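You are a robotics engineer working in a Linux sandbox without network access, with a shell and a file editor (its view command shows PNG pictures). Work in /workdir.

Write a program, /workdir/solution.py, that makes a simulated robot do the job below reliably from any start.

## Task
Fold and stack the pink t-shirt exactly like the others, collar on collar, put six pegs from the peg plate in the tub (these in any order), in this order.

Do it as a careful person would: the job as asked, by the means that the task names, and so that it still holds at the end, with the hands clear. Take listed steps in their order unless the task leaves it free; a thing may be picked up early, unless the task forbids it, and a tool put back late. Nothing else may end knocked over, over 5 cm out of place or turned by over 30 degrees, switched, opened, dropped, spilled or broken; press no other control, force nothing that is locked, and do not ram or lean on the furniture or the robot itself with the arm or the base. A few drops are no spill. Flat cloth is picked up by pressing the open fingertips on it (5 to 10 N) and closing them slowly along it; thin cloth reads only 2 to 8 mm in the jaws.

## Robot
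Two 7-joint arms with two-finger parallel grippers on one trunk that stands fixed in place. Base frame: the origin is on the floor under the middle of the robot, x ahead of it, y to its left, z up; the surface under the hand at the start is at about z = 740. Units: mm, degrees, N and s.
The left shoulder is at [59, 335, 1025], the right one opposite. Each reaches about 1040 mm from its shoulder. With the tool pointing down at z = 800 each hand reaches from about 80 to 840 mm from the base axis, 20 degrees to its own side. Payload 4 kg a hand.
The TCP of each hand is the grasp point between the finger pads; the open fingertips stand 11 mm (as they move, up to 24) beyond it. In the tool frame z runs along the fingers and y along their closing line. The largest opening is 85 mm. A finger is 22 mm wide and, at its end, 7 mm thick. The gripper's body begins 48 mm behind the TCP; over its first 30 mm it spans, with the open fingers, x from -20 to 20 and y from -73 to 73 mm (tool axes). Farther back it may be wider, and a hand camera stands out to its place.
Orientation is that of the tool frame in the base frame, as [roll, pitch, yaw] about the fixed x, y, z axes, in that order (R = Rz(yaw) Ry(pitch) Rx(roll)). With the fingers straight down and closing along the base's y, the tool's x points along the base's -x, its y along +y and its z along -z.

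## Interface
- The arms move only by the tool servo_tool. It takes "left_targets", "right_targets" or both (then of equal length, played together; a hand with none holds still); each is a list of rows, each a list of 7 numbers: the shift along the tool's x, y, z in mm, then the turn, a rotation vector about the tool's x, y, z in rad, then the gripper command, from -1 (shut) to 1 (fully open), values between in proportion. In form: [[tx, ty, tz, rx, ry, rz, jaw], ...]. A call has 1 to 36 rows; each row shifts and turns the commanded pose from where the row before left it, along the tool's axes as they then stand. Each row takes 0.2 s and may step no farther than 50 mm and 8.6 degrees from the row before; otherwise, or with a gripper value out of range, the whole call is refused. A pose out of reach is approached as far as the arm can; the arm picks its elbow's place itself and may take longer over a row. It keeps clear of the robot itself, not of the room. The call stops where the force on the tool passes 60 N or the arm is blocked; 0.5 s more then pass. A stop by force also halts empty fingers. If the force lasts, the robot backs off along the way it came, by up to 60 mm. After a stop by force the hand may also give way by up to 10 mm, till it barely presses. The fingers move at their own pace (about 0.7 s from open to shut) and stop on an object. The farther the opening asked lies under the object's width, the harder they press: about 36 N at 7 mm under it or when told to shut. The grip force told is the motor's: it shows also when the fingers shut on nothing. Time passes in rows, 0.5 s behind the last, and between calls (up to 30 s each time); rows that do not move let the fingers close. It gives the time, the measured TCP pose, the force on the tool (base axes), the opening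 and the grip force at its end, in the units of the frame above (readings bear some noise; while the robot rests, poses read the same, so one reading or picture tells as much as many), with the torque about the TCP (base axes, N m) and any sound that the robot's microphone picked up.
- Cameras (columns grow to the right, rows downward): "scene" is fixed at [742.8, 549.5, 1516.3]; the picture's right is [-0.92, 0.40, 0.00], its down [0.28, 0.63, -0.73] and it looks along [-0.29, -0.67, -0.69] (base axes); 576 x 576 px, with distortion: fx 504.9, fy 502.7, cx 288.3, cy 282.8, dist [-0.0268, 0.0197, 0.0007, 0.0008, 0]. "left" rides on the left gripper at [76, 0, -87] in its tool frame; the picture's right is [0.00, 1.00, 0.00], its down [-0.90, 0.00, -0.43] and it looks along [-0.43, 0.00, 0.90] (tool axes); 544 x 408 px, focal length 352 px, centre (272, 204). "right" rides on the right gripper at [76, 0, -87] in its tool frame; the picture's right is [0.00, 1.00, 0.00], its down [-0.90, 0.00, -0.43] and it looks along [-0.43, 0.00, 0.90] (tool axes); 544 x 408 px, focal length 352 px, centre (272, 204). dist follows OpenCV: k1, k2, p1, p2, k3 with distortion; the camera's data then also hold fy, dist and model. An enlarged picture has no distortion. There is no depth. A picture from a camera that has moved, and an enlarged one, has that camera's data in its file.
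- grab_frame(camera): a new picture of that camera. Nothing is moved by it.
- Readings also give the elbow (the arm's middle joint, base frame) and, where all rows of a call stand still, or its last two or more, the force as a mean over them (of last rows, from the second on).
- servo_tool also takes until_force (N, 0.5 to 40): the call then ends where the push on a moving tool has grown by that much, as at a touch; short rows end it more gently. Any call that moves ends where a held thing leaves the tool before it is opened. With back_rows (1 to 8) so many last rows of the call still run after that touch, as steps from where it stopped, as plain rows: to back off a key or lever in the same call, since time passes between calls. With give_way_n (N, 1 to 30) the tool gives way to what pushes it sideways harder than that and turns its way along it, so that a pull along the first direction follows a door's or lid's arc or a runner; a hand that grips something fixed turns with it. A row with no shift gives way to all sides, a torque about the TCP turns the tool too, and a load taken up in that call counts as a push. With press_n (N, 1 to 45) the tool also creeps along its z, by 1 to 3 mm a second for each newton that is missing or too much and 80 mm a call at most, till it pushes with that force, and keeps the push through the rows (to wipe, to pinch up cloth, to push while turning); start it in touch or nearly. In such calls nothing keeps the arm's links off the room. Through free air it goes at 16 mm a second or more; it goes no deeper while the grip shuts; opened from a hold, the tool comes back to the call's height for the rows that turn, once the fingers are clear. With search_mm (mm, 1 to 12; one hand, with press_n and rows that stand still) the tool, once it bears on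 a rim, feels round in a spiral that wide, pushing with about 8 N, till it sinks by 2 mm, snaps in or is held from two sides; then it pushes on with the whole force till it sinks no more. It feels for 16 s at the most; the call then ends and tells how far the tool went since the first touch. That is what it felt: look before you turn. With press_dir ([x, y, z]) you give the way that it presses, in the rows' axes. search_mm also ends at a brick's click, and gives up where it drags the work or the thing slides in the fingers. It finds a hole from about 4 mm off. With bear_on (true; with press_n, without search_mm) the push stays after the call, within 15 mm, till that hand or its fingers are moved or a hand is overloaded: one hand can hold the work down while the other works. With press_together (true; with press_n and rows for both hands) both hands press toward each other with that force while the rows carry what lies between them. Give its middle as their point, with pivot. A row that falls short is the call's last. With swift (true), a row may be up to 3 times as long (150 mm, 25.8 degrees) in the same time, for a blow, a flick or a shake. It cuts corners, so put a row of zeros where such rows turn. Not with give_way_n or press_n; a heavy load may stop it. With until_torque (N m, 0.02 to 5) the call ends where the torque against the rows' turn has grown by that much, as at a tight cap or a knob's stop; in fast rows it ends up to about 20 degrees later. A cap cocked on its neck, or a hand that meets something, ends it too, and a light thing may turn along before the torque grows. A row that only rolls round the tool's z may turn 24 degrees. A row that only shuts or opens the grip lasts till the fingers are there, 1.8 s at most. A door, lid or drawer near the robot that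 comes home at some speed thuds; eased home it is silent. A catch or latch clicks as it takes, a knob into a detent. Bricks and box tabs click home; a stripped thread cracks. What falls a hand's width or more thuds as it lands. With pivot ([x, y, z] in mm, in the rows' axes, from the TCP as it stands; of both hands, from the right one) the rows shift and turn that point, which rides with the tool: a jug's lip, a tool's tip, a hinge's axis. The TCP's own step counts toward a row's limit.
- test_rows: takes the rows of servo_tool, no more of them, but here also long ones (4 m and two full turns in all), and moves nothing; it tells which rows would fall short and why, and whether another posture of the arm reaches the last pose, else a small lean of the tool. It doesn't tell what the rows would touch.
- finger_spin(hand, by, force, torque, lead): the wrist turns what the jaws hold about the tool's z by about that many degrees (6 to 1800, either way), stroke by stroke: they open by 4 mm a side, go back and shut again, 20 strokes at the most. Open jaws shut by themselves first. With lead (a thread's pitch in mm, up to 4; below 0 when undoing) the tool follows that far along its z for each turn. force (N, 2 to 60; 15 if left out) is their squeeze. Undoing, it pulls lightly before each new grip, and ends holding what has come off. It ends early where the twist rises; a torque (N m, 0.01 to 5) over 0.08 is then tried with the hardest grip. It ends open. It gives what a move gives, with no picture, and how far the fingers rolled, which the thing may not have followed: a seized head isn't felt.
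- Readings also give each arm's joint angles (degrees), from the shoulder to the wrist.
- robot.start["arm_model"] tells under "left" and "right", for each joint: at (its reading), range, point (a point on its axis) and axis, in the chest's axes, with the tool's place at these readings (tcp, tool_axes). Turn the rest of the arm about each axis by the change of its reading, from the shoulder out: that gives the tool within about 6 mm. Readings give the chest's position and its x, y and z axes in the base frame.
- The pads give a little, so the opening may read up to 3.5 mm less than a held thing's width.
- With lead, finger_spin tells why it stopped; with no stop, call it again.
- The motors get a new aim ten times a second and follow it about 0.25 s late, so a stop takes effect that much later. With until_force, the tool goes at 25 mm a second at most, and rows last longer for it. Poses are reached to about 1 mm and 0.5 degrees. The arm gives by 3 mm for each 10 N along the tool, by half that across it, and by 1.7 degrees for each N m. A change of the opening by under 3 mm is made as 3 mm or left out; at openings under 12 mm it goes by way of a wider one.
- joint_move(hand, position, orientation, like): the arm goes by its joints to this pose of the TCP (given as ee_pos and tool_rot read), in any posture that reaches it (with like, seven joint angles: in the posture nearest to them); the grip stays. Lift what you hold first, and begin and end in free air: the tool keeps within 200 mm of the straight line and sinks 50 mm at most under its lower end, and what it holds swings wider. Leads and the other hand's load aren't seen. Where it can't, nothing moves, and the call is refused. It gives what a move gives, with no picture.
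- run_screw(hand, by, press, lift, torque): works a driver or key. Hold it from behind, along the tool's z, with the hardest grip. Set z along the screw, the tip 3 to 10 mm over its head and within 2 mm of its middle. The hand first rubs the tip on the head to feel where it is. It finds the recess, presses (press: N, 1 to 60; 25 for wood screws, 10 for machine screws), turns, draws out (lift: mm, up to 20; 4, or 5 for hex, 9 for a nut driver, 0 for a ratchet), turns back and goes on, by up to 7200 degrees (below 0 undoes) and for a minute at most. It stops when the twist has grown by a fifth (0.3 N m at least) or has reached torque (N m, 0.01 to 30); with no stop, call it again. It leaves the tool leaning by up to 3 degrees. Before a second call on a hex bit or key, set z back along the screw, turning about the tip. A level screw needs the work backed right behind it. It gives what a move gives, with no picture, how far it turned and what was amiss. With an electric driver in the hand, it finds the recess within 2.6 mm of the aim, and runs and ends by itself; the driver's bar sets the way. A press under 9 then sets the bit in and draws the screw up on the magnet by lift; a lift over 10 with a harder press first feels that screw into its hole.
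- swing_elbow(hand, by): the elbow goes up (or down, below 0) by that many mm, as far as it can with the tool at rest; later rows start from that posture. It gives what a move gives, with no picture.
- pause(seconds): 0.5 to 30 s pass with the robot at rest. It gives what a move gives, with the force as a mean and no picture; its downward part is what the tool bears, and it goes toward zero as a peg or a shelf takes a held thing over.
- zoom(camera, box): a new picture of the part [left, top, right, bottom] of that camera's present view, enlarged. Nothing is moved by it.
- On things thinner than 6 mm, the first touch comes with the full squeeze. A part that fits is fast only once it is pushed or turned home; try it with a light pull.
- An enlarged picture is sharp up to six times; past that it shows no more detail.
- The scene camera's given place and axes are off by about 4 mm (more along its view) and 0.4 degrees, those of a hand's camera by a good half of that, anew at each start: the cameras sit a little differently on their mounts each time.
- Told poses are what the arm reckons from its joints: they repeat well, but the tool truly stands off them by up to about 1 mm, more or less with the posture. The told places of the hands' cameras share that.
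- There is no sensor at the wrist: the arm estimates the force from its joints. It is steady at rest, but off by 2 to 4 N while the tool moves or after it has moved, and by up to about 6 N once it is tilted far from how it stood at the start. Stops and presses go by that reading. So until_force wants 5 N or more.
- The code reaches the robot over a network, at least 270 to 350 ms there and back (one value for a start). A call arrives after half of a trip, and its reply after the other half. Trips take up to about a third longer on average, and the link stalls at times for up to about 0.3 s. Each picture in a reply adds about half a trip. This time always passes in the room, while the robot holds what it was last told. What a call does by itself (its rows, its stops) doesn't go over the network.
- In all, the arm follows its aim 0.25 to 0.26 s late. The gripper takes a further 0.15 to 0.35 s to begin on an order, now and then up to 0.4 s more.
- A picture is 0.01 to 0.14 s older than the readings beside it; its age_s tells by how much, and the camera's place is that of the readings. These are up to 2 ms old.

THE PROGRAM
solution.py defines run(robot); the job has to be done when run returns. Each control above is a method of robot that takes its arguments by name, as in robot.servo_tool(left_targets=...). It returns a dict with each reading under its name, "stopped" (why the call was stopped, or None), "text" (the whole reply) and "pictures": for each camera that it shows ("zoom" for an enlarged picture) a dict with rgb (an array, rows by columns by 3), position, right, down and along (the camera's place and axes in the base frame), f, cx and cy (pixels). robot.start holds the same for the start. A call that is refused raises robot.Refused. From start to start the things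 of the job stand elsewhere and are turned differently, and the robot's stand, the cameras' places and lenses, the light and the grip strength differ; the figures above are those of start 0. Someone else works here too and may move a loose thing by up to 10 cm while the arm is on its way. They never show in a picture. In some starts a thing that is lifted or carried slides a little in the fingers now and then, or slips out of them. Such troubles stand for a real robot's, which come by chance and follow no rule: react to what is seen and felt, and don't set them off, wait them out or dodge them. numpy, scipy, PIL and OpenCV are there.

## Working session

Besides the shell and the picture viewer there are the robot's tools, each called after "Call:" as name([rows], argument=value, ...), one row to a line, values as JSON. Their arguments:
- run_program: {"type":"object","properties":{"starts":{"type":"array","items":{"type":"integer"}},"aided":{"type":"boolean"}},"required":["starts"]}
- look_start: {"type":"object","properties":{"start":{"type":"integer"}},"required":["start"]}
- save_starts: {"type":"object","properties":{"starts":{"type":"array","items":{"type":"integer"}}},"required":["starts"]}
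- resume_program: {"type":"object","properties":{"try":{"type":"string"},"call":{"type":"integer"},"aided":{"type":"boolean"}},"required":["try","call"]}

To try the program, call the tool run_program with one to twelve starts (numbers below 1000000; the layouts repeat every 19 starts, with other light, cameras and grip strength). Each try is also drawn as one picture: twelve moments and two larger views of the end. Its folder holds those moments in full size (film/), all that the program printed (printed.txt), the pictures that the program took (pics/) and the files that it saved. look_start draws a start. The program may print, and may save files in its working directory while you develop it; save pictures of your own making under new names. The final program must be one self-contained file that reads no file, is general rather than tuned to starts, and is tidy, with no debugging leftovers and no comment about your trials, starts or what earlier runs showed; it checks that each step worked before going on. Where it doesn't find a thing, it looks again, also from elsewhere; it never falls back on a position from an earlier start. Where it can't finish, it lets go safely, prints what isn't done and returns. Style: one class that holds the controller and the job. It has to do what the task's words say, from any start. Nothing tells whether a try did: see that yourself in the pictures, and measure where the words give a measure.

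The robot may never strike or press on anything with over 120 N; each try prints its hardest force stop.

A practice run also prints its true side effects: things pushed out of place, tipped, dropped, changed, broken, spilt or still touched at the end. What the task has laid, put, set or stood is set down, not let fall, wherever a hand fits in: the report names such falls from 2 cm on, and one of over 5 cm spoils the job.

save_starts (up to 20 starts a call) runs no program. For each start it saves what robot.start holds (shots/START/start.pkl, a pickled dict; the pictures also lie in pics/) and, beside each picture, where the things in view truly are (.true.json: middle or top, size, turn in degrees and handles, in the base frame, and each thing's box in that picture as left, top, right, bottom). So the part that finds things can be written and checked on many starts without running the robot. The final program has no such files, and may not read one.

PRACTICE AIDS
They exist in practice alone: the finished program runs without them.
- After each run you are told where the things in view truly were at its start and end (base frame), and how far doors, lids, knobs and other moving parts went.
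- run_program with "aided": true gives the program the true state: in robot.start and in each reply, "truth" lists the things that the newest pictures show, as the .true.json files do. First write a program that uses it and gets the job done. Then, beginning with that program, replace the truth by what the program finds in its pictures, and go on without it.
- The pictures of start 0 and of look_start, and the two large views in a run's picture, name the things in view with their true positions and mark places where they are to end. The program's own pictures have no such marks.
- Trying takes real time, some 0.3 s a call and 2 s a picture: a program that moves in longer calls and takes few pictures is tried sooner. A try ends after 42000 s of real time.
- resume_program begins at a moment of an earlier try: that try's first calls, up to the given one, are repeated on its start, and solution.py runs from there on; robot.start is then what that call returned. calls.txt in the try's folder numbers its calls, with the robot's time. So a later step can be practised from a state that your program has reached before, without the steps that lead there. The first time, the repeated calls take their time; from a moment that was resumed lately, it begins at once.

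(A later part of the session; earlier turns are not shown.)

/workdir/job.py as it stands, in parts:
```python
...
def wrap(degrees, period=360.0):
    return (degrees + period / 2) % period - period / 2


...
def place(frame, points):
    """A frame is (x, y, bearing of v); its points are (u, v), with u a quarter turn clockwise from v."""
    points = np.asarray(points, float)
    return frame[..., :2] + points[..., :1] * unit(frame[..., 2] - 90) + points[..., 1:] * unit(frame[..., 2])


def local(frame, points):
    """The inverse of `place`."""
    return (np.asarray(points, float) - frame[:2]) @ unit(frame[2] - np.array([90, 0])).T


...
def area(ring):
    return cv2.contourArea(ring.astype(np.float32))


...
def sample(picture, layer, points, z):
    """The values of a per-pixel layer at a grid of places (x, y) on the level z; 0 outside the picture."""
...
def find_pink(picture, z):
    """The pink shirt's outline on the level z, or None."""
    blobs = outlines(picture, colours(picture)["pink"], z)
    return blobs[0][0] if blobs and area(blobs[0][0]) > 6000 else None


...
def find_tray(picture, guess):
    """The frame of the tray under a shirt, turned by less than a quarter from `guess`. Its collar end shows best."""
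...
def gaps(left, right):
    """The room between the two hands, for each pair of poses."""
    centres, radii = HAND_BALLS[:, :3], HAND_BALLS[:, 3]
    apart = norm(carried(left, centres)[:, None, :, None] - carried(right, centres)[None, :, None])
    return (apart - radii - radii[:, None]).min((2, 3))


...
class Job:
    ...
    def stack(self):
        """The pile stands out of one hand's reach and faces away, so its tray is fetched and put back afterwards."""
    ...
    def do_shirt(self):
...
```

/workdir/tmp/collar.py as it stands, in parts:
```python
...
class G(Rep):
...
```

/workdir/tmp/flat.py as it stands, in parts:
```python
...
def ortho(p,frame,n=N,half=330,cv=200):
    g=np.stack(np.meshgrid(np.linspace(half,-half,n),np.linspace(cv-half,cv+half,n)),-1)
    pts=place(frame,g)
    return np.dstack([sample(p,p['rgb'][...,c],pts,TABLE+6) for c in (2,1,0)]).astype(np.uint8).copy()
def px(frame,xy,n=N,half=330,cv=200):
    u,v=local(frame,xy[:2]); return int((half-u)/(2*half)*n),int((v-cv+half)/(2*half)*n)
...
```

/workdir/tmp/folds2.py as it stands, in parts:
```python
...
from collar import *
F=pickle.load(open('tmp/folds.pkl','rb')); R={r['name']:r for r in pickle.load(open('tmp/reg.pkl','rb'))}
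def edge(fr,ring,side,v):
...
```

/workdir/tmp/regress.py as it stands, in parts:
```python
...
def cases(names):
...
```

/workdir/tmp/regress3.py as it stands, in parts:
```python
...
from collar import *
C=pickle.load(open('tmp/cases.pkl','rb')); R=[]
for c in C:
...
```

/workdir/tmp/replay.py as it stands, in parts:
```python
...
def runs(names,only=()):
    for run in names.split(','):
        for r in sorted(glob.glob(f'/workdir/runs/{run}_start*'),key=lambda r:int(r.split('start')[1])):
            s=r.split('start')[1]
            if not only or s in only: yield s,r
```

```bash
cd /workdir && cp tmp/final_v5.py solution.py; sed -n '/LIVE/,$p' runs/048_start1018/log.txt | cut -c1-330; ls runs/048_start1018 runs/048_start1018/pics
```

```text
> LIVE {l[-0.68 0.80 0.04 -0.10 -0.10 -0.04 0.00] r[-0.33 0.53 0.08 0.17 -0.10 0.35 0.00]}
> packet [613 -557 198] [182 231] in frame [-104 8] [81 241]
> touch {l[-62 25 -48] r[-72 0.00 -0.00]} 88
  1   15 t522.9 se stack.transfer.pinch_end.pinch |l 529 -499 843 F 1 2 0 o46.5 J 53 -30 50 -23 |r 548 -639 847 F -1 0 -2 o45.8 J -29 6 -5 -36 
  2   31 t527.0 se stack.transfer.pinch_end.pinch |l 529 -500 782 F 2 2 0 o46.5 J 54 -27 51 -25 |r 548 -639 785 F -1 -1 -1 o45.8 J -29 6 -6 -35 
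  3  174 t536.1 se stack.transfer.pinch_end.pinch |l 530 -501 769 F 1 1 8 o6.6 J 54 -25 51 -26 |r 552 -639 771 F 0 1 11 o8.8 J -29 6 -7 -35 
> transfer [[63 58] [-58 87]] turn 5
  4  207 t538.6 se stack.transfer       |l 601 -472 978 F 2 1 -1 o6.3 J 43 -49 46 -3 |r 648 -606 1010 F -1 0 -3 o7.7 J -23 8 -7 -45 
  5 PIC p00_stack 
  6  261 t542.7 se stack.transfer       |l 309 -549 1040 F 2 1 0 o6.3 J 72 -28 53 -40 |r 341 -683 1071 F 1 1 -2 o7.7 J -46 9 -3 -14  left hand ou:row 10 (row 10: the arm would meet the other arm; short by 21.0 mm and 1.0 degrees)
  7  273 t543.7 se stack.transfer       |l 301 -551 1040 F 4 0 -1 o6.3 J 72 -28 53 -40 |r 331 -686 1070 F 1 2 -1 o7.7 J -47 9 -3 -13  left hand ou:row 1 (row 1: the arm would meet the other arm; short by 12.0 mm and 2.0 degrees)
  8  288 t544.8 se stack.transfer       |l 297 -552 1040 F 3 0 0 o6.3 J 72 -29 52 -40 |r 319 -690 1070 F 0 1 -2 o7.7 J -48 10 -3 -11  left hand ou:row 1 (row 1: the arm would meet the other arm; short by 29.0 mm and 4.0 degrees)
  9  317 t547.4 se stack.transfer       |l 165 -584 1038 F 2 1 -1 o5.9 J 71 -45 41 -36 |r 205 -717 1070 F 0 0 -2 o7.7 J -59 14 -4 6  left hand ou:row 5 (row 5: the arm would meet the other arm; short by 7.0 mm and 1.0 degrees)
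 10 PIC p01_stack 
 11  404 t552.4 se stack.transfer       |l 376 -493 823 F 3 0 0 o5.9 J 39 -62 58 -24 |r 461 -607 820 F -4 1 0 o7.7 J -14 13 14 -49 
 12 PIC p02_stack 
> laid {l[-57 -3 -59] r[-67 -32 -14]}
 13  490 t556.4 se stack.transfer.leave_sta.let_go |l 392 -479 892 F 2 1 0 o24.1 J 36 -68 56 -21 |r 482 -605 892 F 0 -1 -2 o23.4 J -14 13 14 -46 
 14  491 t557.6 se stack.see_stack.alone |l 391 -479 921 F 0 2 -1 o24.1 J 36 -69 55 -22 |r 482 -605 921 F -2 -2 -3 o23.4 J -14 13 14 -45 
 15  494 t561.9 se stack.see_stack.alone |l 433 260 1153 F 0 0 1 o84.7 J -73 -111 30 -39 |r 313 -589 1118 F 1 -1 -2 o85.0 J -53 9 -19 66 
 16  497 t567.5 jo stack.see_stack.alone.straighte.swing |l 432 260 1153 F 1 0 -1 o84.7 J 2 -11 4 -14 
 17 PIC p03_stack 
 18  499 t569.5 se stack.see_stack.alone |l 432 260 1153 F 1 0 -1 o84.7 J 2 -11 4 -14 |r 313 -589 1118 F 1 0 -1 o85.0 J -53 8 -19 65 
 19  500 t571.1 se stack.see_stack.alone |l 432 260 1153 F 1 0 -1 o84.7 J 2 -11 4 -14 |r 311 -589 1298 F 0 -1 -1 o85.0 J -52 11 -20 55 
 20 PIC p04_stack 
> tray [350 -600 -161] [432 -840 -160] grip right [-78 90 0 -12]
 21  503 t573.5 se stack.move_tray.slide_tra.alone |l 432 260 1153 F 1 0 -1 o84.7 J 2 -11 4 -14 |r 311 -589 1298 F 0 -1 -1 o85.0 J -52 11 -20 55 
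 22  505 t576.7 se stack.move_tray.slide_tra.alone |l 432 260 1153 F 0 1 0 o84.7 J 2 -11 4 -14 |r 242 -719 930 F 0 0 -1 o26.2 J -60 19 -23 20 
 23  509 t578.3 se stack.move_tray.slide_tra |r 242 -718 789 F 0 0 -2 o26.2 J -65 12 -33 31 
 24  519 t580.0 se stack.move_tray.slide_tra |r 243 -719 770 F 1 0 -2 o26.2 J -66 11 -34 33 
 25  541 t582.2 se stack.move_tray.slide_tra |r 245 -718 768 F 1 -1 0 o5.9 J -66 11 -34 33 
 26  579 t585.9 se stack.move_tray.slide_tra |r 330 -958 768 F -2 3 3 o6.3 J -67 16 -29 14 
 27  598 t588.0 se stack.move_tray.slide_tra |r 326 -961 879 F 0 1 -2 o20.3 J -68 17 -27 9 
 28  600 t589.2 se stack.move_tray.see_stack.alone |l 432 260 1153 F 0 1 0 o84.7 J 2 -11 4 -14 |r 326 -961 920 F 0 0 -2 o20.3 J -69 17 -27 7 
 29  602 t592.5 se stack.move_tray.see_stack.alone |l 432 260 1153 F 0 1 -1 o84.7 J 2 -11 4 -14 |r 373 -829 1113 F 0 -1 -1 o85.0 J -70 0 -24 71 
 30 PIC p05_stack 
> tray moved [-33 -8 1.46]
runs/048_start1018:
calls.txt
film
film.png
log.txt
p00_stack.pkl
p01_stack.pkl
p02_stack.pkl
p03_stack.pkl
p04_stack.pkl
p05_stack.pkl
pics
printed.txt
solution.py

runs/048_start1018/pics:
229_right.json
229_right.png
235_scene.json
235_scene.png
236_zoom.json
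236_zoom.png
241_scene.json
241_scene.png
242_zoom.json
242_zoom.png
244_scene.json
244_scene.png
245_zoom.json
245_zoom.png
250_right.json
250_right.png
253_right.json
253_right.png
264_right.json
264_right.png
```

```bash
cd /workdir && python3 - <<'EOF'
import cv2,numpy as np
r='runs/048_start1018/pics/'
T=[cv2.resize(cv2.imread(x),(480,420)) for x in ['runs/047_start1018/pics/228_right.png',r+'236_zoom.png',r+'242_zoom.png',r+'245_zoom.png',r+'250_right.png','runs/047_start1018/pics/244_right.png']]
cv2.imwrite('tmp/v.png',np.vstack([np.hstack(T[:3]),np.hstack(T[3:])]))
EOF
```

```text
(no output)
```

View /workdir/tmp/v.png

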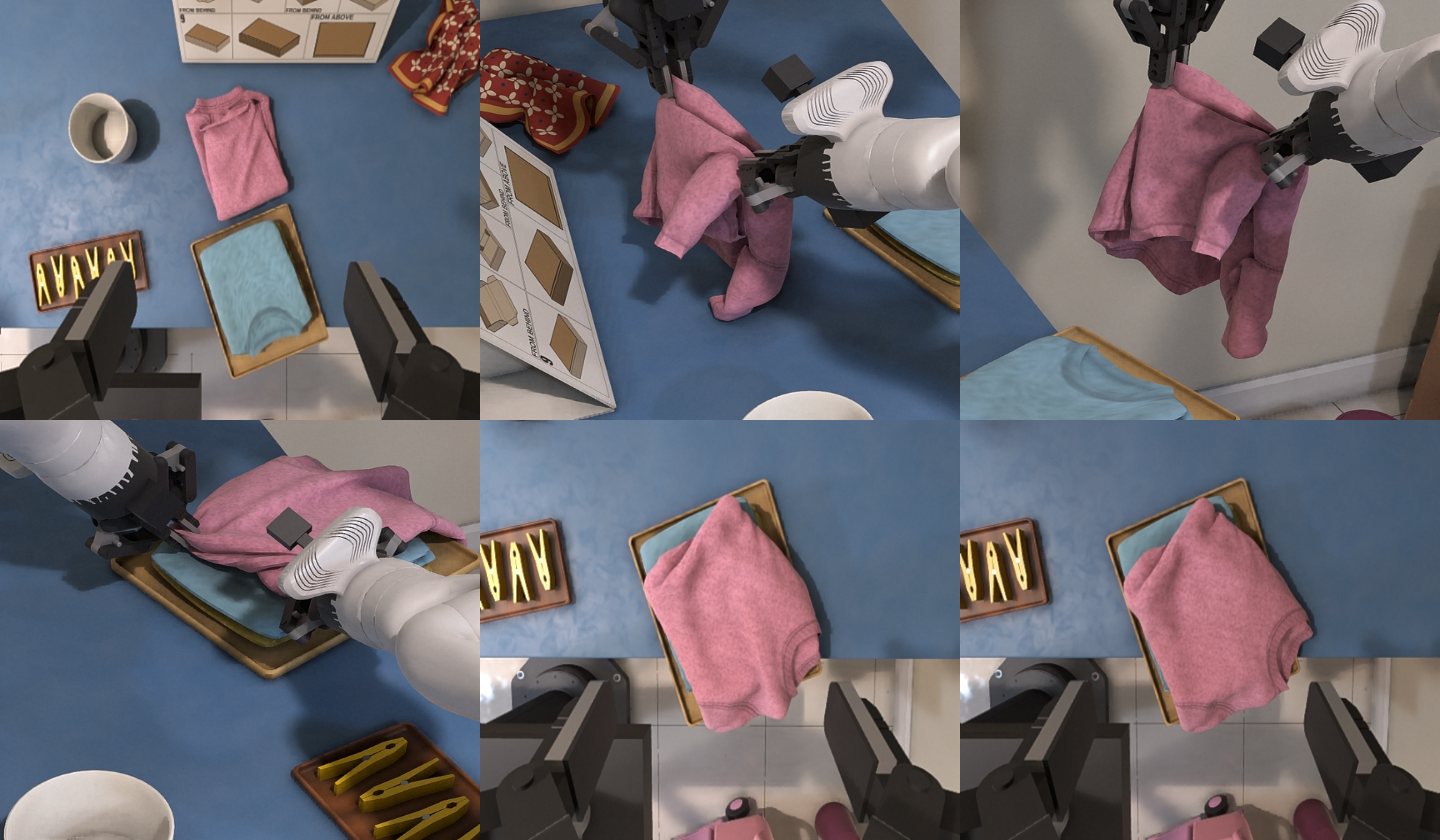

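```bash
cd /workdir && cat > tmp/gap.py <<'EOF'
import sys; sys.path.insert(0,'/workdir'); sys.path.insert(0,'/workdir/tmp')
from collar import *
Pp=lambda d:{k:(np.array(v) if isinstance(v,list) else v) for k,v in d['pic'].items()}
S=dict(pickle.load(open('tmp/surveys.pkl','rb'))); out=[]
def gap(packet,size,tray):
    o=local(packet,place(tray,TRAY)); return (np.abs(o)-size/2).max(-1).min()
class K(G):
    def plan_tray(s,packet,size):
        s.home=s.tray.copy(); s.pk0=(packet,size); s.way=G.plan_tray(s,packet,size); s.trays=[]; return s.way
    def see_pile(s):
        G.see_pile(s)
        if hasattr(s,'trays'): s.trays.append(s.tray.copy())
    def transfer(s,packet,size):
        s.at=(packet,size,s.tray.copy(),s.pile.copy(),s.ring); G.transfer(s,packet,size); raise Stop
for run in ('025','028','038','041','047'):
    for st,r in runs(run):
        n=run+'_'+st
        if os.path.exists(r+'/log.txt'):
            L=[l for l in open(r+'/log.txt') if l.startswith('> ')]; num=lambda l:np.array(re.findall(r'-?\d+\.?\d*',l),float)
            t=[i for i,l in enumerate(L) if l.startswith('> transfer')]
            if not t: continue
            L=L[:t[0]+1]; D=[pickle.load(open(f,'rb')) for f in sorted(glob.glob(r+'/p*stack.pkl'))]
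            k=[i for i,d in enumerate(D) if 'see_packet' in d['stage']][1]; ring=find_pink(Pp(D[k]),TABLE+6); ce,_,_,al=box(ring); fr=D[k]['frame']
            packet=np.r_[ce,fr[2]+wrap(al-fr[2],90)]; size=np.ptp(local(packet,ring),axis=0); pile=D[k]['pile']; tray=find_tray(Pp(D[k-1]),pile)
            tl=[num(l.split('grip')[0]) for l in L if l.startswith('> tray [')]; home=tl[0][:3]; goal=tl[-1][-3:]; held=num(L[-1])[:4]
        else:
            j=K(r); j.old=run<'040'
            try: j.do_shirt()
            except (Stop,Mishap): pass
            if not hasattr(j,'at'): continue
            packet,size,tray,pile,ring=j.at; home=j.home; goal=j.way[-1]; held=np.ravel([l for l in j.L if l[0]=='transfer'][0][1])
        out.append(dict(name=n,packet=packet,size=size,tray=tray,pile=pile,ring=ring,home=home,goal=goal,held=held))
        print(n.ljust(11),'L%2d'%(int(st)%19),'packet',packet.round(),'goal',goal.round(),'off',(tray-goal).round(),'gap plan %.0f real %.0f'%(gap(packet,size,goal),gap(packet,size,tray)),'held',held.round(),'edge %.0f'%(size[1]/2),flush=True)
pickle.dump(out,open('tmp/gaps.pkl','wb'))
EOF
timeout 570 python3 tmp/gap.py
```

```text
025_266     L 0 packet [ 618. -330.  182.] goal [ 396. -564. -180.] off [ -4. -11.  -1.] gap plan 22 real 34 held [ 60.  92. -68.  95.] edge 114
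025_268     L 2 packet [ 565. -304.  179.] goal [ 396. -540. -170.] off [ 0. -3. -0.] gap plan 17 real 20 held [ 55.  94. -63.  93.] edge 113
025_272     L 6 packet [ 668. -441.  195.] goal [ 432. -552. -170.] off [-5. -1. -0.] gap plan -1 real 3 held [ 58.  93. -66.  97.] edge 114
025_276     L10 packet [533. 156. 193.] goal [ 396. -216.  180.] off [-1.  1. -1.] gap plan 123 real 123 held [ 58.  92. -66.  88.] edge 108
025_277     L11 packet [ 615. -530.  199.] goal [ 360. -600. -160.] off [-1. -1. -1.] gap plan 16 real 18 held [ 62.  95. -68.  94.] edge 111
025_281     L15 packet [ 660. -197.  176.] goal [ 456. -444. -170.] off [-12.  -3.  -0.] gap plan 19 real 23 held [ 68.  99. -77.  91.] edge 116
025_289     L 4 packet [503. -70. 187.] goal [ 396. -456. -160.] off [-5. -3. -0.] gap plan 144 real 146 held [ 51. 102. -60.  92.] edge 120
025_291     L 6 packet [ 703. -479.  190.] goal [ 444. -540. -170.] off [1. 0. 0.] gap plan 10 real 9 held [ 61. 100. -67.  83.] edge 119
025_293     L 8 packet [ 613. -192.  189.] goal [ 420. -456. -170.] off [ 1. -6. -1.] gap plan 21 real 29 held [ 55.  98. -69.  87.] edge 116
025_296     L11 packet [ 633. -550.  193.] goal [ 360. -576. -170.] off [-5. -2. -0.] gap plan 18 real 22 held [ 63.  96. -70.  95.] edge 115
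025_297     L12 packet [ 554. -291.  182.] goal [ 396. -540. -170.] off [ 2. -1. -0.] gap plan 21 real 22 held [ 61.  97. -64.  83.] edge 113
025_302     L17 packet [ 685. -295.  186.] goal [ 444. -516. -180.] off [-3. -4. -0.] gap plan 8 real 11 held [ 64.  90. -69.  90.] edge 109
028_307     L 3 packet [ 639. -288.  182.] goal [ 396. -504. -180.] off [-3.  3.  0.] gap plan 7 real 6 held [ 60.  92. -68.  88.] edge 110
028_309     L 5 packet [609.  -6. 172.] goal [ 492. -384. -160.] off [-6.  3.  0.] gap plan 139 real 137 held [ 58.  94. -66.  94.] edge 112
028_310     L 6 packet [ 708. -449.  193.] goal [ 444. -528. -170.] off [-3. -1. -0.] gap plan 19 real 22 held [ 63.  94. -69.  96.] edge 116
028_311     L 7 packet [583. -68. 178.] goal [ 420. -396. -160.] off [ 5. -8.  0.] gap plan 87 real 94 held [ 60.  92. -69.  88.] edge 110
028_313     L 9 packet [ 561. -298.  180.] goal [ 396. -516. -180.] off [-4. -9. -0.] gap plan 16 real 25 held [ 56.  97. -64.  90.] edge 113
028_315     L11 packet [ 607. -537.  196.] goal [ 348. -612. -160.] off [ 1.  0. -0.] gap plan 16 real 16 held [ 62.  94. -69.  92.] edge 112
028_316     L12 packet [ 548. -312.  180.] goal [ 396. -540. -180.] off [-0. -3. -1.] gap plan 23 real 26 held [ 55.  93. -67.  97.] edge 115
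028_321     L17 packet [ 675. -315.  186.] goal [ 456. -540. -160.] off [ 0. -3.  0.] gap plan 14 real 16 held [ 63.  93. -71.  91.] edge 111
028_322     L18 packet [ 594. -322.  187.] goal [ 396. -552. -180.] off [-6. -9. -0.] gap plan 17 real 25 held [ 51.  97. -62.  94.] edge 116
028_329     L 6 packet [ 710. -457.  186.] goal [ 444. -492. -170.] off [ 1. -0. -0.] gap plan 16 real 16 held [ 63.  93. -69.  90.] edge 110
028_334     L11 packet [ 603. -528.  192.] goal [ 336. -576. -170.] off [-5. -1. -1.] gap plan 17 real 21 held [ 62.  94. -68.  96.] edge 114
038_1717    L 7 packet [543. -50. 181.] goal [ 408. -408. -160.] off [-3. -7.  1.] gap plan 115 real 121 held [ 67.  97. -66.  87.] edge 114
038_4768    L18 packet [ 621. -317.  189.] goal [ 396. -540. -180.] off [-1. -2. -1.] gap plan 9 real 12 held [ 60.  89. -62.  90.] edge 107
038_14774   L11 packet [ 622. -551.  189.] goal [ 348. -540. -170.] off [-2. -0. -0.] gap plan 19 real 22 held [ 74.  95. -71.  90.] edge 114
038_19016   L16 packet [ 571. -218.  183.] goal [ 396. -468. -170.] off [-6.  3. -0.] gap plan 22 real 19 held [ 67.  99. -66. 100.] edge 119
038_58904   L 4 packet [519. -62. 183.] goal [ 396. -432. -160.] off [-1.  5.  0.] gap plan 129 real 124 held [ 63.  96. -63.  86.] edge 113
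038_97851   L 1 packet [ 545. -349.  186.] goal [ 384. -600. -170.] off [-1. -3. -0.] gap plan 20 real 24 held [ 69.  96. -68.  92.] edge 114
038_228022  L 3 packet [ 630. -287.  180.] goal [ 408. -516. -180.] off [-1.  0. -0.] gap plan 18 real 18 held [ 67.  90. -70.  87.] edge 106
038_380225  L16 packet [ 584. -229.  179.] goal [ 396. -468. -170.] off [-1. -3. -1.] gap plan 15 real 21 held [ 68.  93. -67.  93.] edge 112
038_503513  L13 packet [ 577. -299.  180.] goal [ 396. -528. -180.] off [-1. -2.  0.] gap plan 23 real 26 held [ 70.  89. -68.  93.] edge 111
038_633337  L10 packet [539. 131. 185.] goal [ 396. -216.  180.] off [-5.  1. -0.] gap plan 122 real 121 held [ 70.  94. -70.  92.] edge 110
041_406     L 7 packet [545. -39. 188.] goal [ 420. -396. -160.] off [ 0.  4. -0.] gap plan 108 real 104 held [ 66. 100. -64. 100.] edge 116
041_407     L 8 packet [ 613. -176.  183.] goal [ 444. -420. -170.] off [-5.  8.  0.] gap plan 19 real 10 held [ 65.  96. -65.  95.] edge 114
041_408     L 9 packet [ 582. -294.  180.] goal [ 396. -516. -180.] off [ 4.  3. -1.] gap plan 18 real 16 held [ 64.  90. -67.  89.] edge 108
041_411     L12 packet [ 563. -328.  179.] goal [ 384. -552. -180.] off [-3. -9.  0.] gap plan 20 real 29 held [ 68.  98. -67.  96.] edge 114
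041_412     L13 packet [ 577. -312.  178.] goal [ 396. -528. -180.] off [ 1. -3. -0.] gap plan 15 real 19 held [ 66.  95. -66.  93.] edge 113
041_414     L15 packet [ 659. -184.  177.] goal [ 468. -420. -170.] off [-2.  4.  0.] gap plan 21 real 17 held [ 62.  94. -60.  93.] edge 112
047_401     L 2 packet [ 550. -322.  181.] goal [ 384. -576. -170.] off [-3.  2. -0.] gap plan 18 real 17 held [ 62.  96. -76.  92.] edge 114
047_406     L 7 packet [545. -42. 177.] goal [ 420. -396. -160.] off [0. 1. 0.] gap plan 116 real 114 held [ 53.  92. -62.  81.] edge 109
047_429     L11 packet [ 620. -526.  186.] goal [ 348. -528. -170.] off [-0. -0. -0.] gap plan 16 real 17 held [ 79.  93. -76.  91.] edge 112
047_1000    L12 packet [ 533. -321.  182.] goal [ 384. -552. -180.] off [-3. -5. -0.] gap plan 20 real 25 held [ 70.  94. -69.  94.] edge 114
047_1009    L 2 packet [ 547. -317.  176.] goal [ 396. -540. -180.] off [-4. -2. -0.] gap plan 23 real 26 held [ 56.  96. -59.  96.] edge 113
047_1015    L 8 packet [ 606. -155.  180.] goal [ 468. -396. -170.] off [ 4. -5. -0.] gap plan 18 real 23 held [ 66.  94. -60.  85.] edge 112
047_1018    L11 packet [ 613. -557.  198.] goal [ 348. -600. -160.] off [ 2.  0. -1.] gap plan 11 real 10 held [ 63.  58. -58.  87.] edge 115
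047_1026    L 0 packet [ 605. -302.  187.] goal [ 396. -552. -180.] off [-6. -2. -4.] gap plan 24 real 30 held [ 73.  98. -73.  97.] edge 117
047_1041    L15 packet [ 674. -203.  181.] goal [ 468. -456. -170.] off [ 1. -3.  0.] gap plan 25 real 28 held [ 69.  93. -68.  88.] edge 110
047_1051    L 6 packet [ 684. -371.  194.] goal [ 456. -552. -160.] off [ 1. -0. -1.] gap plan 15 real 15 held [ 52.  96. -87.  93.] edge 113
047_1054    L 9 packet [ 546. -266.  183.] goal [ 396. -516. -170.] off [-7.  4. -0.] gap plan 23 real 20 held [ 67.  99. -67.  91.] edge 117
047_1071    L 7 packet [541. -57. 185.] goal [ 408. -408. -160.] off [-4. -6. -0.] gap plan 101 real 106 held [ 71.  97. -71.  94.] edge 115
```

```bash
cd /workdir && cat > tmp/folds3.py <<'EOF'
import sys; sys.path.insert(0,'/workdir'); sys.path.insert(0,'/workdir/tmp')
from collar import *
F={f['name']:f for f in pickle.load(open('tmp/folds.pkl','rb'))}; C={c['name']:c for c in pickle.load(open('tmp/cases.pkl','rb'))}
rows=[]; n=int(os.environ.get('N',300))
for name in sys.argv[1:]:
    q=F[name]['seq']; fr=q[-2][2]; T=[]
    for _,p,_,ring in (q[-2],q[-1]):
        im=ortho(p,fr,n=n,half=235,cv=210)
        for a in q[-2][3][::6]: cv2.circle(im,px(fr,a,n,235,210),0,(0,255,0),1)
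        cv2.line(im,(n//2,0),(n//2,n),(0,160,0),1); cv2.putText(im,name,(2,12),0,.45,(0,255,255),1); T.append(im[:,n//5:-n//5])
    c=C[name]; g=place(c['pile']+(0,0,180),np.stack(np.meshgrid(np.linspace(235,-235,n),np.linspace(-140,330,n)),-1))
    b=np.dstack([sample(c['fin'],c['fin']['rgb'][...,k],g,800) for k in (2,1,0)]).astype(np.uint8).copy()[:,::-1].copy(); cv2.line(b,(n//2,0),(n//2,n),(0,160,0),1); T.append(b[:,n//5:-n//5])
    rows.append(np.hstack(T))
while len(rows)%2: rows.append(rows[0]*0)
cv2.imwrite('tmp/v.png',np.vstack([np.hstack(rows[i:i+2]) for i in range(0,len(rows),2)]))
EOF
N=400 python3 tmp/folds3.py 047_429 047_1054 047_1015 047_1026 041_407 041_406 047_1009 038_1717
```

```text
(no output)
```

View /workdir/tmp/v.png

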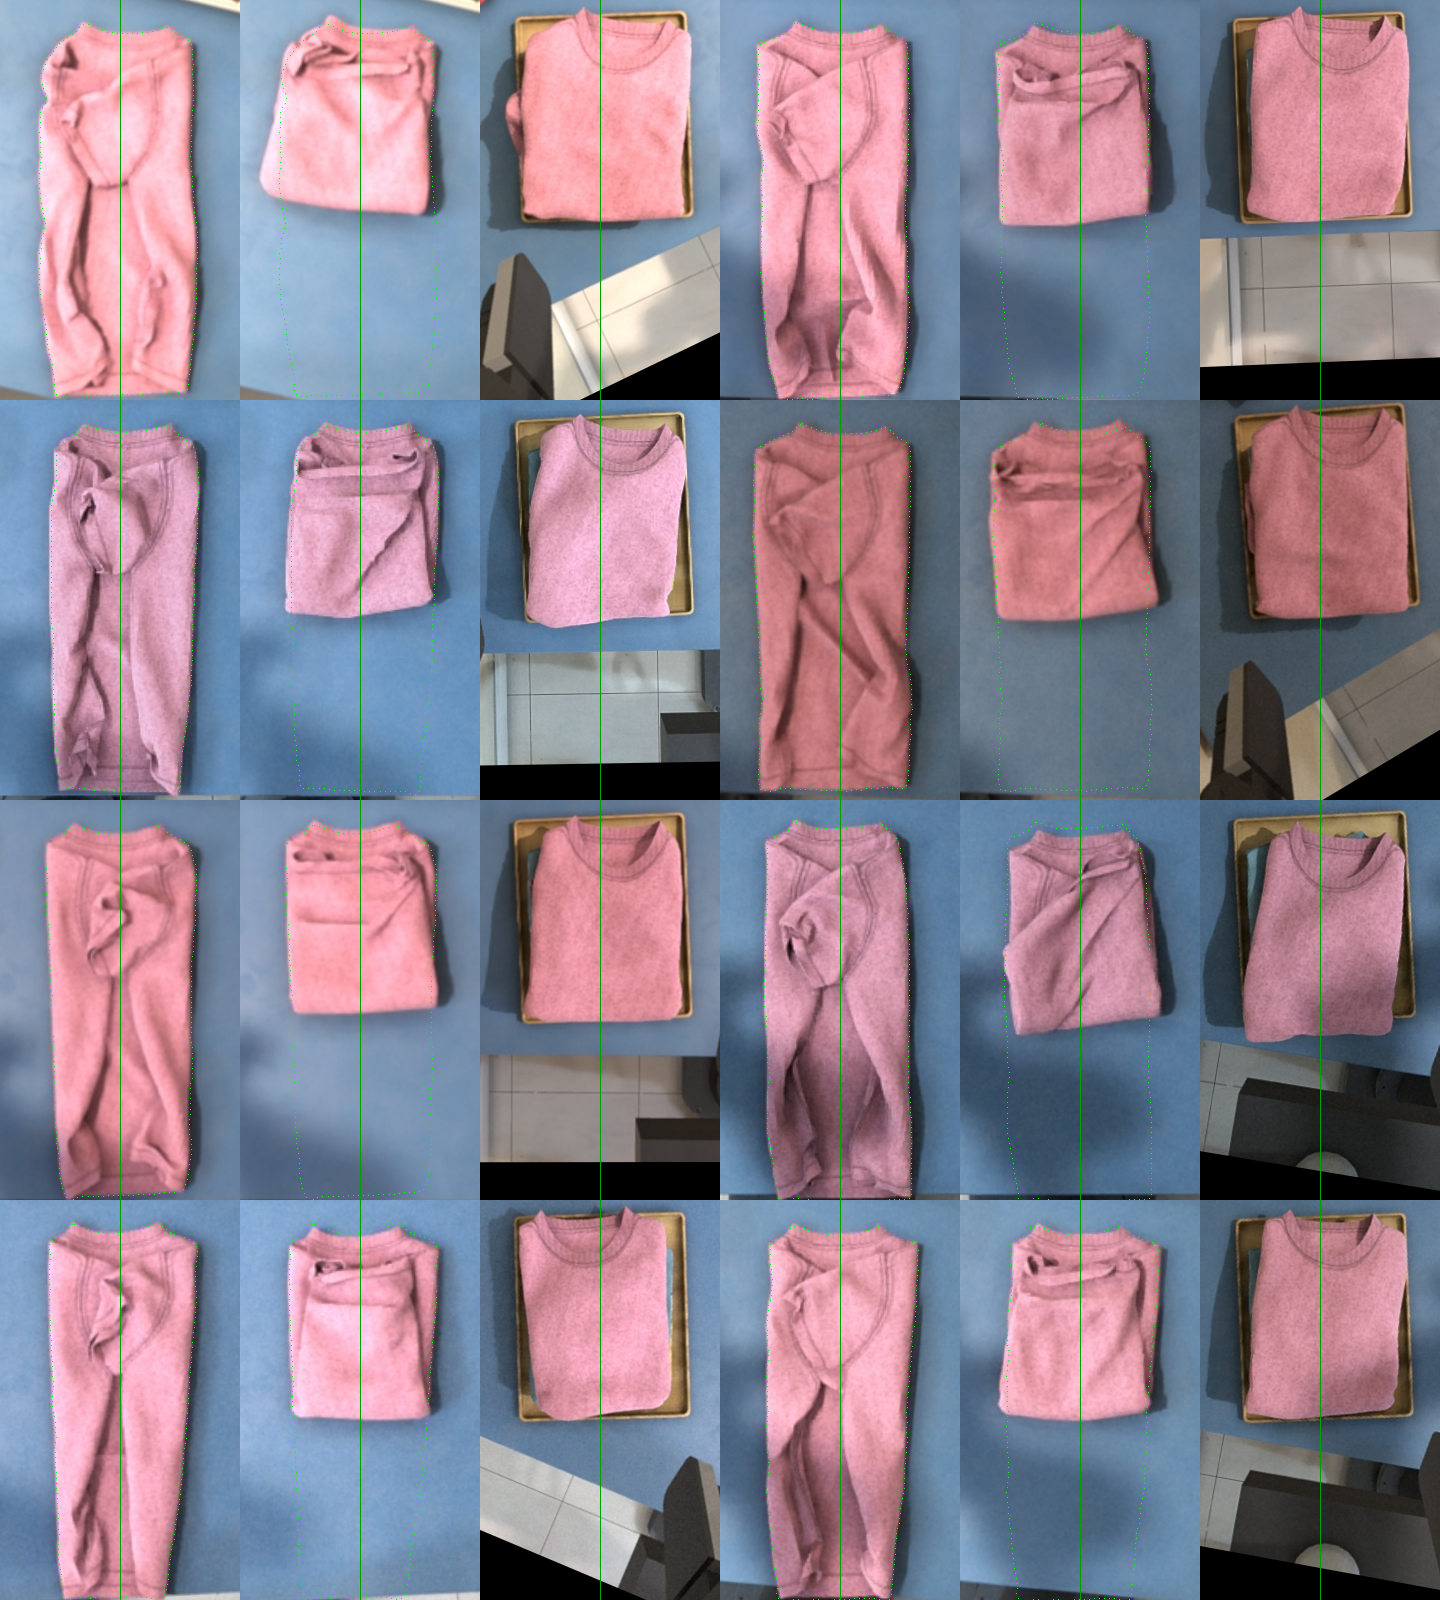

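```bash
cd /workdir && cat > tmp/gates.py <<'EOF'
import sys; sys.path.insert(0,'/workdir'); sys.path.insert(0,'/workdir/tmp')
from collar import *
C=pickle.load(open('tmp/cases.pkl','rb')); R={r['name']:r for r in pickle.load(open('tmp/reg.pkl','rb'))}
def jut(o):
    """how far anything stands out beyond the straight line fitted to each long side"""
    out=[]
    vs=np.arange(o[:,1].min()+25,o[:,1].max()-35,4)
    for s in(1,-1):
        e=np.array([(s*o[np.abs(o[:,1]-v)<3,0]).max() for v in vs])
        op=ndimage.grey_opening(np.pad(e,14,mode='edge'),23)[14:-14]
        out.append((e-op).max())
    return out
for c in C:
    if c['name']<'025': continue
    ring=find_pink(c['pk'],TABLE+6); ce,w,l,al=box(ring); fr=c['frame']; pk=np.r_[ce,fr[2]+wrap(al-fr[2],90)]; o=local(pk,ring)
    f=find_pink(c['fin'],PILE_TOP+18); fo=local(c['pile'],f); b=np.array([-fo.min(0),fo.max(0)])-(PILE_WIDTH/2,PILE_LENGTH/2); r=R[c['name']]
    print(c['name'].ljust(11),'size %.0f %.0f fill %.2f cu %3.0f skew %4.1f'%(*np.ptp(o,axis=0),area(ring)/w/l,r['cu'],r['skew']),'jut %2.0f %2.0f'%tuple(jut(o)),'| stack max %2.0f fill %.2f nk %3.0f jut %2.0f %2.0f'%(np.abs(b).max(),area(f)/np.prod(box(f)[1:3]),r['nk'],*jut(fo)),b.ravel().round())
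EOF
python3 tmp/gates.py
```

```text
025_266     size 192 228 fill 0.91 cu  11 skew -0.9 jut  2  3 | stack max 18 fill 0.86 nk  13 jut  4  6 [ 2. -5.  1. 18.]
025_268     size 174 226 fill 0.92 cu   2 skew  0.2 jut  2  1 | stack max 14 fill 0.88 nk  -0 jut  2  4 [ -8.  -4. -10.  14.]
025_276     size 180 217 fill 0.90 cu   6 skew  1.7 jut  1  1 | stack max 12 fill 0.88 nk  -6 jut  2 10 [ -1. -12.  -6.  10.]
025_277     size 185 223 fill 0.92 cu   3 skew  0.4 jut  1  1 | stack max 15 fill 0.90 nk   4 jut  4  2 [ -4. -14.   3.  15.]
025_281     size 201 232 fill 0.86 cu   3 skew  3.0 jut  1  0 | stack max 19 fill 0.89 nk -20 jut  7  2 [  6. -19.   4.  17.]
025_289     size 174 239 fill 0.91 cu   1 skew  5.0 jut  2  1 | stack max 19 fill 0.89 nk -17 jut  0  1 [  4. -17.  -6.  19.]
025_291     size 182 239 fill 0.90 cu  -1 skew  7.2 jut  1  1 | stack max 19 fill 0.85 nk -31 jut  5  6 [ 7. -6.  5. 19.]
025_293     size 187 232 fill 0.89 cu   5 skew  4.5 jut  2  1 | stack max 12 fill 0.90 nk -37 jut  1  4 [ 12.  -3. -10.  11.]
025_296     size 188 230 fill 0.91 cu   1 skew  0.8 jut  2  3 | stack max 14 fill 0.88 nk  -2 jut  5  0 [  5. -11.   3.  14.]
025_297     size 188 226 fill 0.90 cu   6 skew  5.8 jut  3  3 | stack max 13 fill 0.88 nk -21 jut  5  2 [ 6. -7.  0. 13.]
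025_302     size 194 218 fill 0.89 cu   1 skew  0.2 jut  1  2 | stack max 12 fill 0.85 nk  23 jut  4 10 [ 5. 12. -5.  1.]
028_307     size 184 220 fill 0.89 cu   7 skew  1.6 jut  1  1 | stack max 15 fill 0.88 nk   3 jut  3  3 [-8. 15.  1. -7.]
028_309     size 181 224 fill 0.91 cu   7 skew  0.1 jut  2  0 | stack max  7 fill 0.89 nk   2 jut  1  5 [-1.  4. -7.  6.]
028_310     size 186 231 fill 0.90 cu   2 skew -0.8 jut  1  3 | stack max 11 fill 0.86 nk   6 jut  4  7 [11.  2. 10.  9.]
028_311     size 185 221 fill 0.91 cu  11 skew  1.6 jut  2  1 | stack max  9 fill 0.89 nk   6 jut  1  2 [ 7.  9. -3. -6.]
028_313     size 178 225 fill 0.92 cu   7 skew  3.2 jut  0  1 | stack max 14 fill 0.88 nk   8 jut  2  2 [-5. 14. -5.  3.]
028_315     size 185 224 fill 0.91 cu  -2 skew  1.0 jut  2  5 | stack max 16 fill 0.89 nk -12 jut  5  4 [10.  2.  1. 16.]
028_316     size 185 230 fill 0.92 cu   5 skew -1.7 jut  2  0 | stack max 11 fill 0.89 nk  -4 jut  2  4 [ 5.  3. -4. 11.]
028_321     size 191 223 fill 0.87 cu -10 skew  0.7 jut  1  1 | stack max  9 fill 0.87 nk  -3 jut  2  1 [ 2.  9. -5.  1.]
028_322     size 174 232 fill 0.92 cu  11 skew  1.5 jut  2  2 | stack max 18 fill 0.88 nk -11 jut  3  0 [  5.   0. -18.  10.]
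028_329     size 187 220 fill 0.88 cu   1 skew  1.7 jut  1  2 | stack max  8 fill 0.89 nk  -1 jut  4  3 [ 3.  8.  1. -7.]
028_334     size 184 229 fill 0.90 cu  -6 skew -0.9 jut  2  1 | stack max 11 fill 0.87 nk   2 jut  0  6 [ 1. -4. -0. 11.]
038_1717    size 181 229 fill 0.90 cu   7 skew  4.3 jut  2  2 | stack max 11 fill 0.89 nk -18 jut  1  2 [ 7.  3. -9. 11.]
038_4768    size 172 214 fill 0.93 cu  14 skew -0.6 jut  1  3 | stack max 12 fill 0.89 nk   1 jut  5  2 [  3.   2. -12.   0.]
038_14774   size 190 227 fill 0.90 cu   4 skew  1.9 jut  2  2 | stack max  8 fill 0.90 nk   1 jut  3  1 [4. 8. 2. 3.]
038_19016   size 182 238 fill 0.91 cu  -2 skew -0.8 jut  1  2 | stack max 14 fill 0.89 nk  -6 jut  1  3 [-1. -2. -0. 14.]
038_58904   size 176 225 fill 0.89 cu   3 skew  4.6 jut  4  1 | stack max 10 fill 0.89 nk  -7 jut  4  1 [ -0.  -3. -10.  10.]
038_97851   size 184 229 fill 0.91 cu   6 skew  1.4 jut  3  3 | stack max 11 fill 0.88 nk  -5 jut  2  2 [ -3.  11. -10.   3.]
038_228022  size 194 212 fill 0.90 cu   1 skew  0.9 jut  0  2 | stack max 17 fill 0.88 nk   1 jut  8  1 [  5.  17.   4. -15.]
038_380225  size 182 223 fill 0.93 cu  15 skew  0.2 jut  2  2 | stack max 11 fill 0.88 nk   1 jut  3  4 [ 7. 11. -4.  2.]
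038_503513  size 186 222 fill 0.91 cu  14 skew -1.8 jut  1  1 | stack max  5 fill 0.88 nk   9 jut  0  6 [5. 2. 0. 5.]
038_633337  size 188 221 fill 0.90 cu  15 skew  0.7 jut  1  1 | stack max  7 fill 0.91 nk   4 jut  3  4 [ 2.  6.  4. -7.]
040_893006  size 181 222 fill 0.87 cu   9 skew -5.8 jut  3  0 | stack max 14 fill 0.85 nk  39 jut 12  1 [-12.   9.  14.   2.]
041_406     size 181 233 fill 0.88 cu -17 skew  0.2 jut  2  2 | stack max 28 fill 0.86 nk -22 jut  2  0 [ 5. 28. -5. -4.]
041_407     size 187 228 fill 0.89 cu  -9 skew -0.6 jut  2  1 | stack max  7 fill 0.89 nk -22 jut  2  2 [ 2.  6. -7.  6.]
041_408     size 181 217 fill 0.92 cu   5 skew  0.2 jut  2  1 | stack max 15 fill 0.88 nk  -0 jut  1  4 [ -2.  15.  -6. -12.]
041_411     size 185 229 fill 0.92 cu   3 skew  0.6 jut  2  2 | stack max  8 fill 0.90 nk  -2 jut  3  3 [ 4.  6. -8.  4.]
041_412     size 179 226 fill 0.90 cu   8 skew  0.7 jut  3  1 | stack max  8 fill 0.90 nk   3 jut  4  1 [-7.  8. -5.  1.]
041_414     size 170 225 fill 0.92 cu   3 skew  0.4 jut  3  2 | stack max 11 fill 0.88 nk  -4 jut  5  1 [ -0.  10. -11.   2.]
047_401     size 201 227 fill 0.88 cu  -3 skew  2.0 jut  9  2 | stack max 21 fill 0.86 nk -14 jut  7  3 [12. 21. -6.  2.]
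047_406     size 178 217 fill 0.88 cu   7 skew  5.5 jut  4  2 | stack max 16 fill 0.86 nk  -0 jut  0  4 [-1. 16. -8. -6.]
047_429     size 201 224 fill 0.86 cu  -7 skew  0.8 jut  1  2 | stack max 16 fill 0.84 nk -27 jut 17  0 [12.  6. 16. 14.]
047_1000    size 186 228 fill 0.92 cu   8 skew  0.2 jut  1  2 | stack max 14 fill 0.89 nk   2 jut  6  2 [ 2.  1.  0. 14.]
047_1009    size 176 226 fill 0.91 cu  10 skew  0.1 jut  1  1 | stack max 15 fill 0.89 nk  17 jut  0  4 [-12.   4.   0.  15.]
047_1015    size 179 225 fill 0.90 cu  -4 skew  3.9 jut  0  2 | stack max 11 fill 0.87 nk -27 jut  3  3 [ 6. 11. -9.  6.]
047_1026    size 194 235 fill 0.90 cu -17 skew  0.3 jut  1  2 | stack max 17 fill 0.89 nk -25 jut  6  2 [ 9.  3. -8. 17.]
047_1041    size 184 221 fill 0.92 cu   1 skew  2.0 jut  1  2 | stack max  9 fill 0.89 nk   3 jut  2  7 [ 8.  9. -2.  4.]
047_1051    size 227 227 fill 0.81 cu -40 skew  1.3 jut 29  0 | stack max 16 fill 0.83 nk -36 jut 23  1 [16.  0. -4. 10.]
047_1054    size 182 234 fill 0.92 cu  -5 skew  3.3 jut  1  1 | stack max 16 fill 0.89 nk -27 jut  2  3 [  9.   5. -10.  16.]
047_1071    size 190 230 fill 0.91 cu  11 skew  1.2 jut  1  2 | stack max  8 fill 0.91 nk  -2 jut  3  1 [ 7. -1. -5.  8.]
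```

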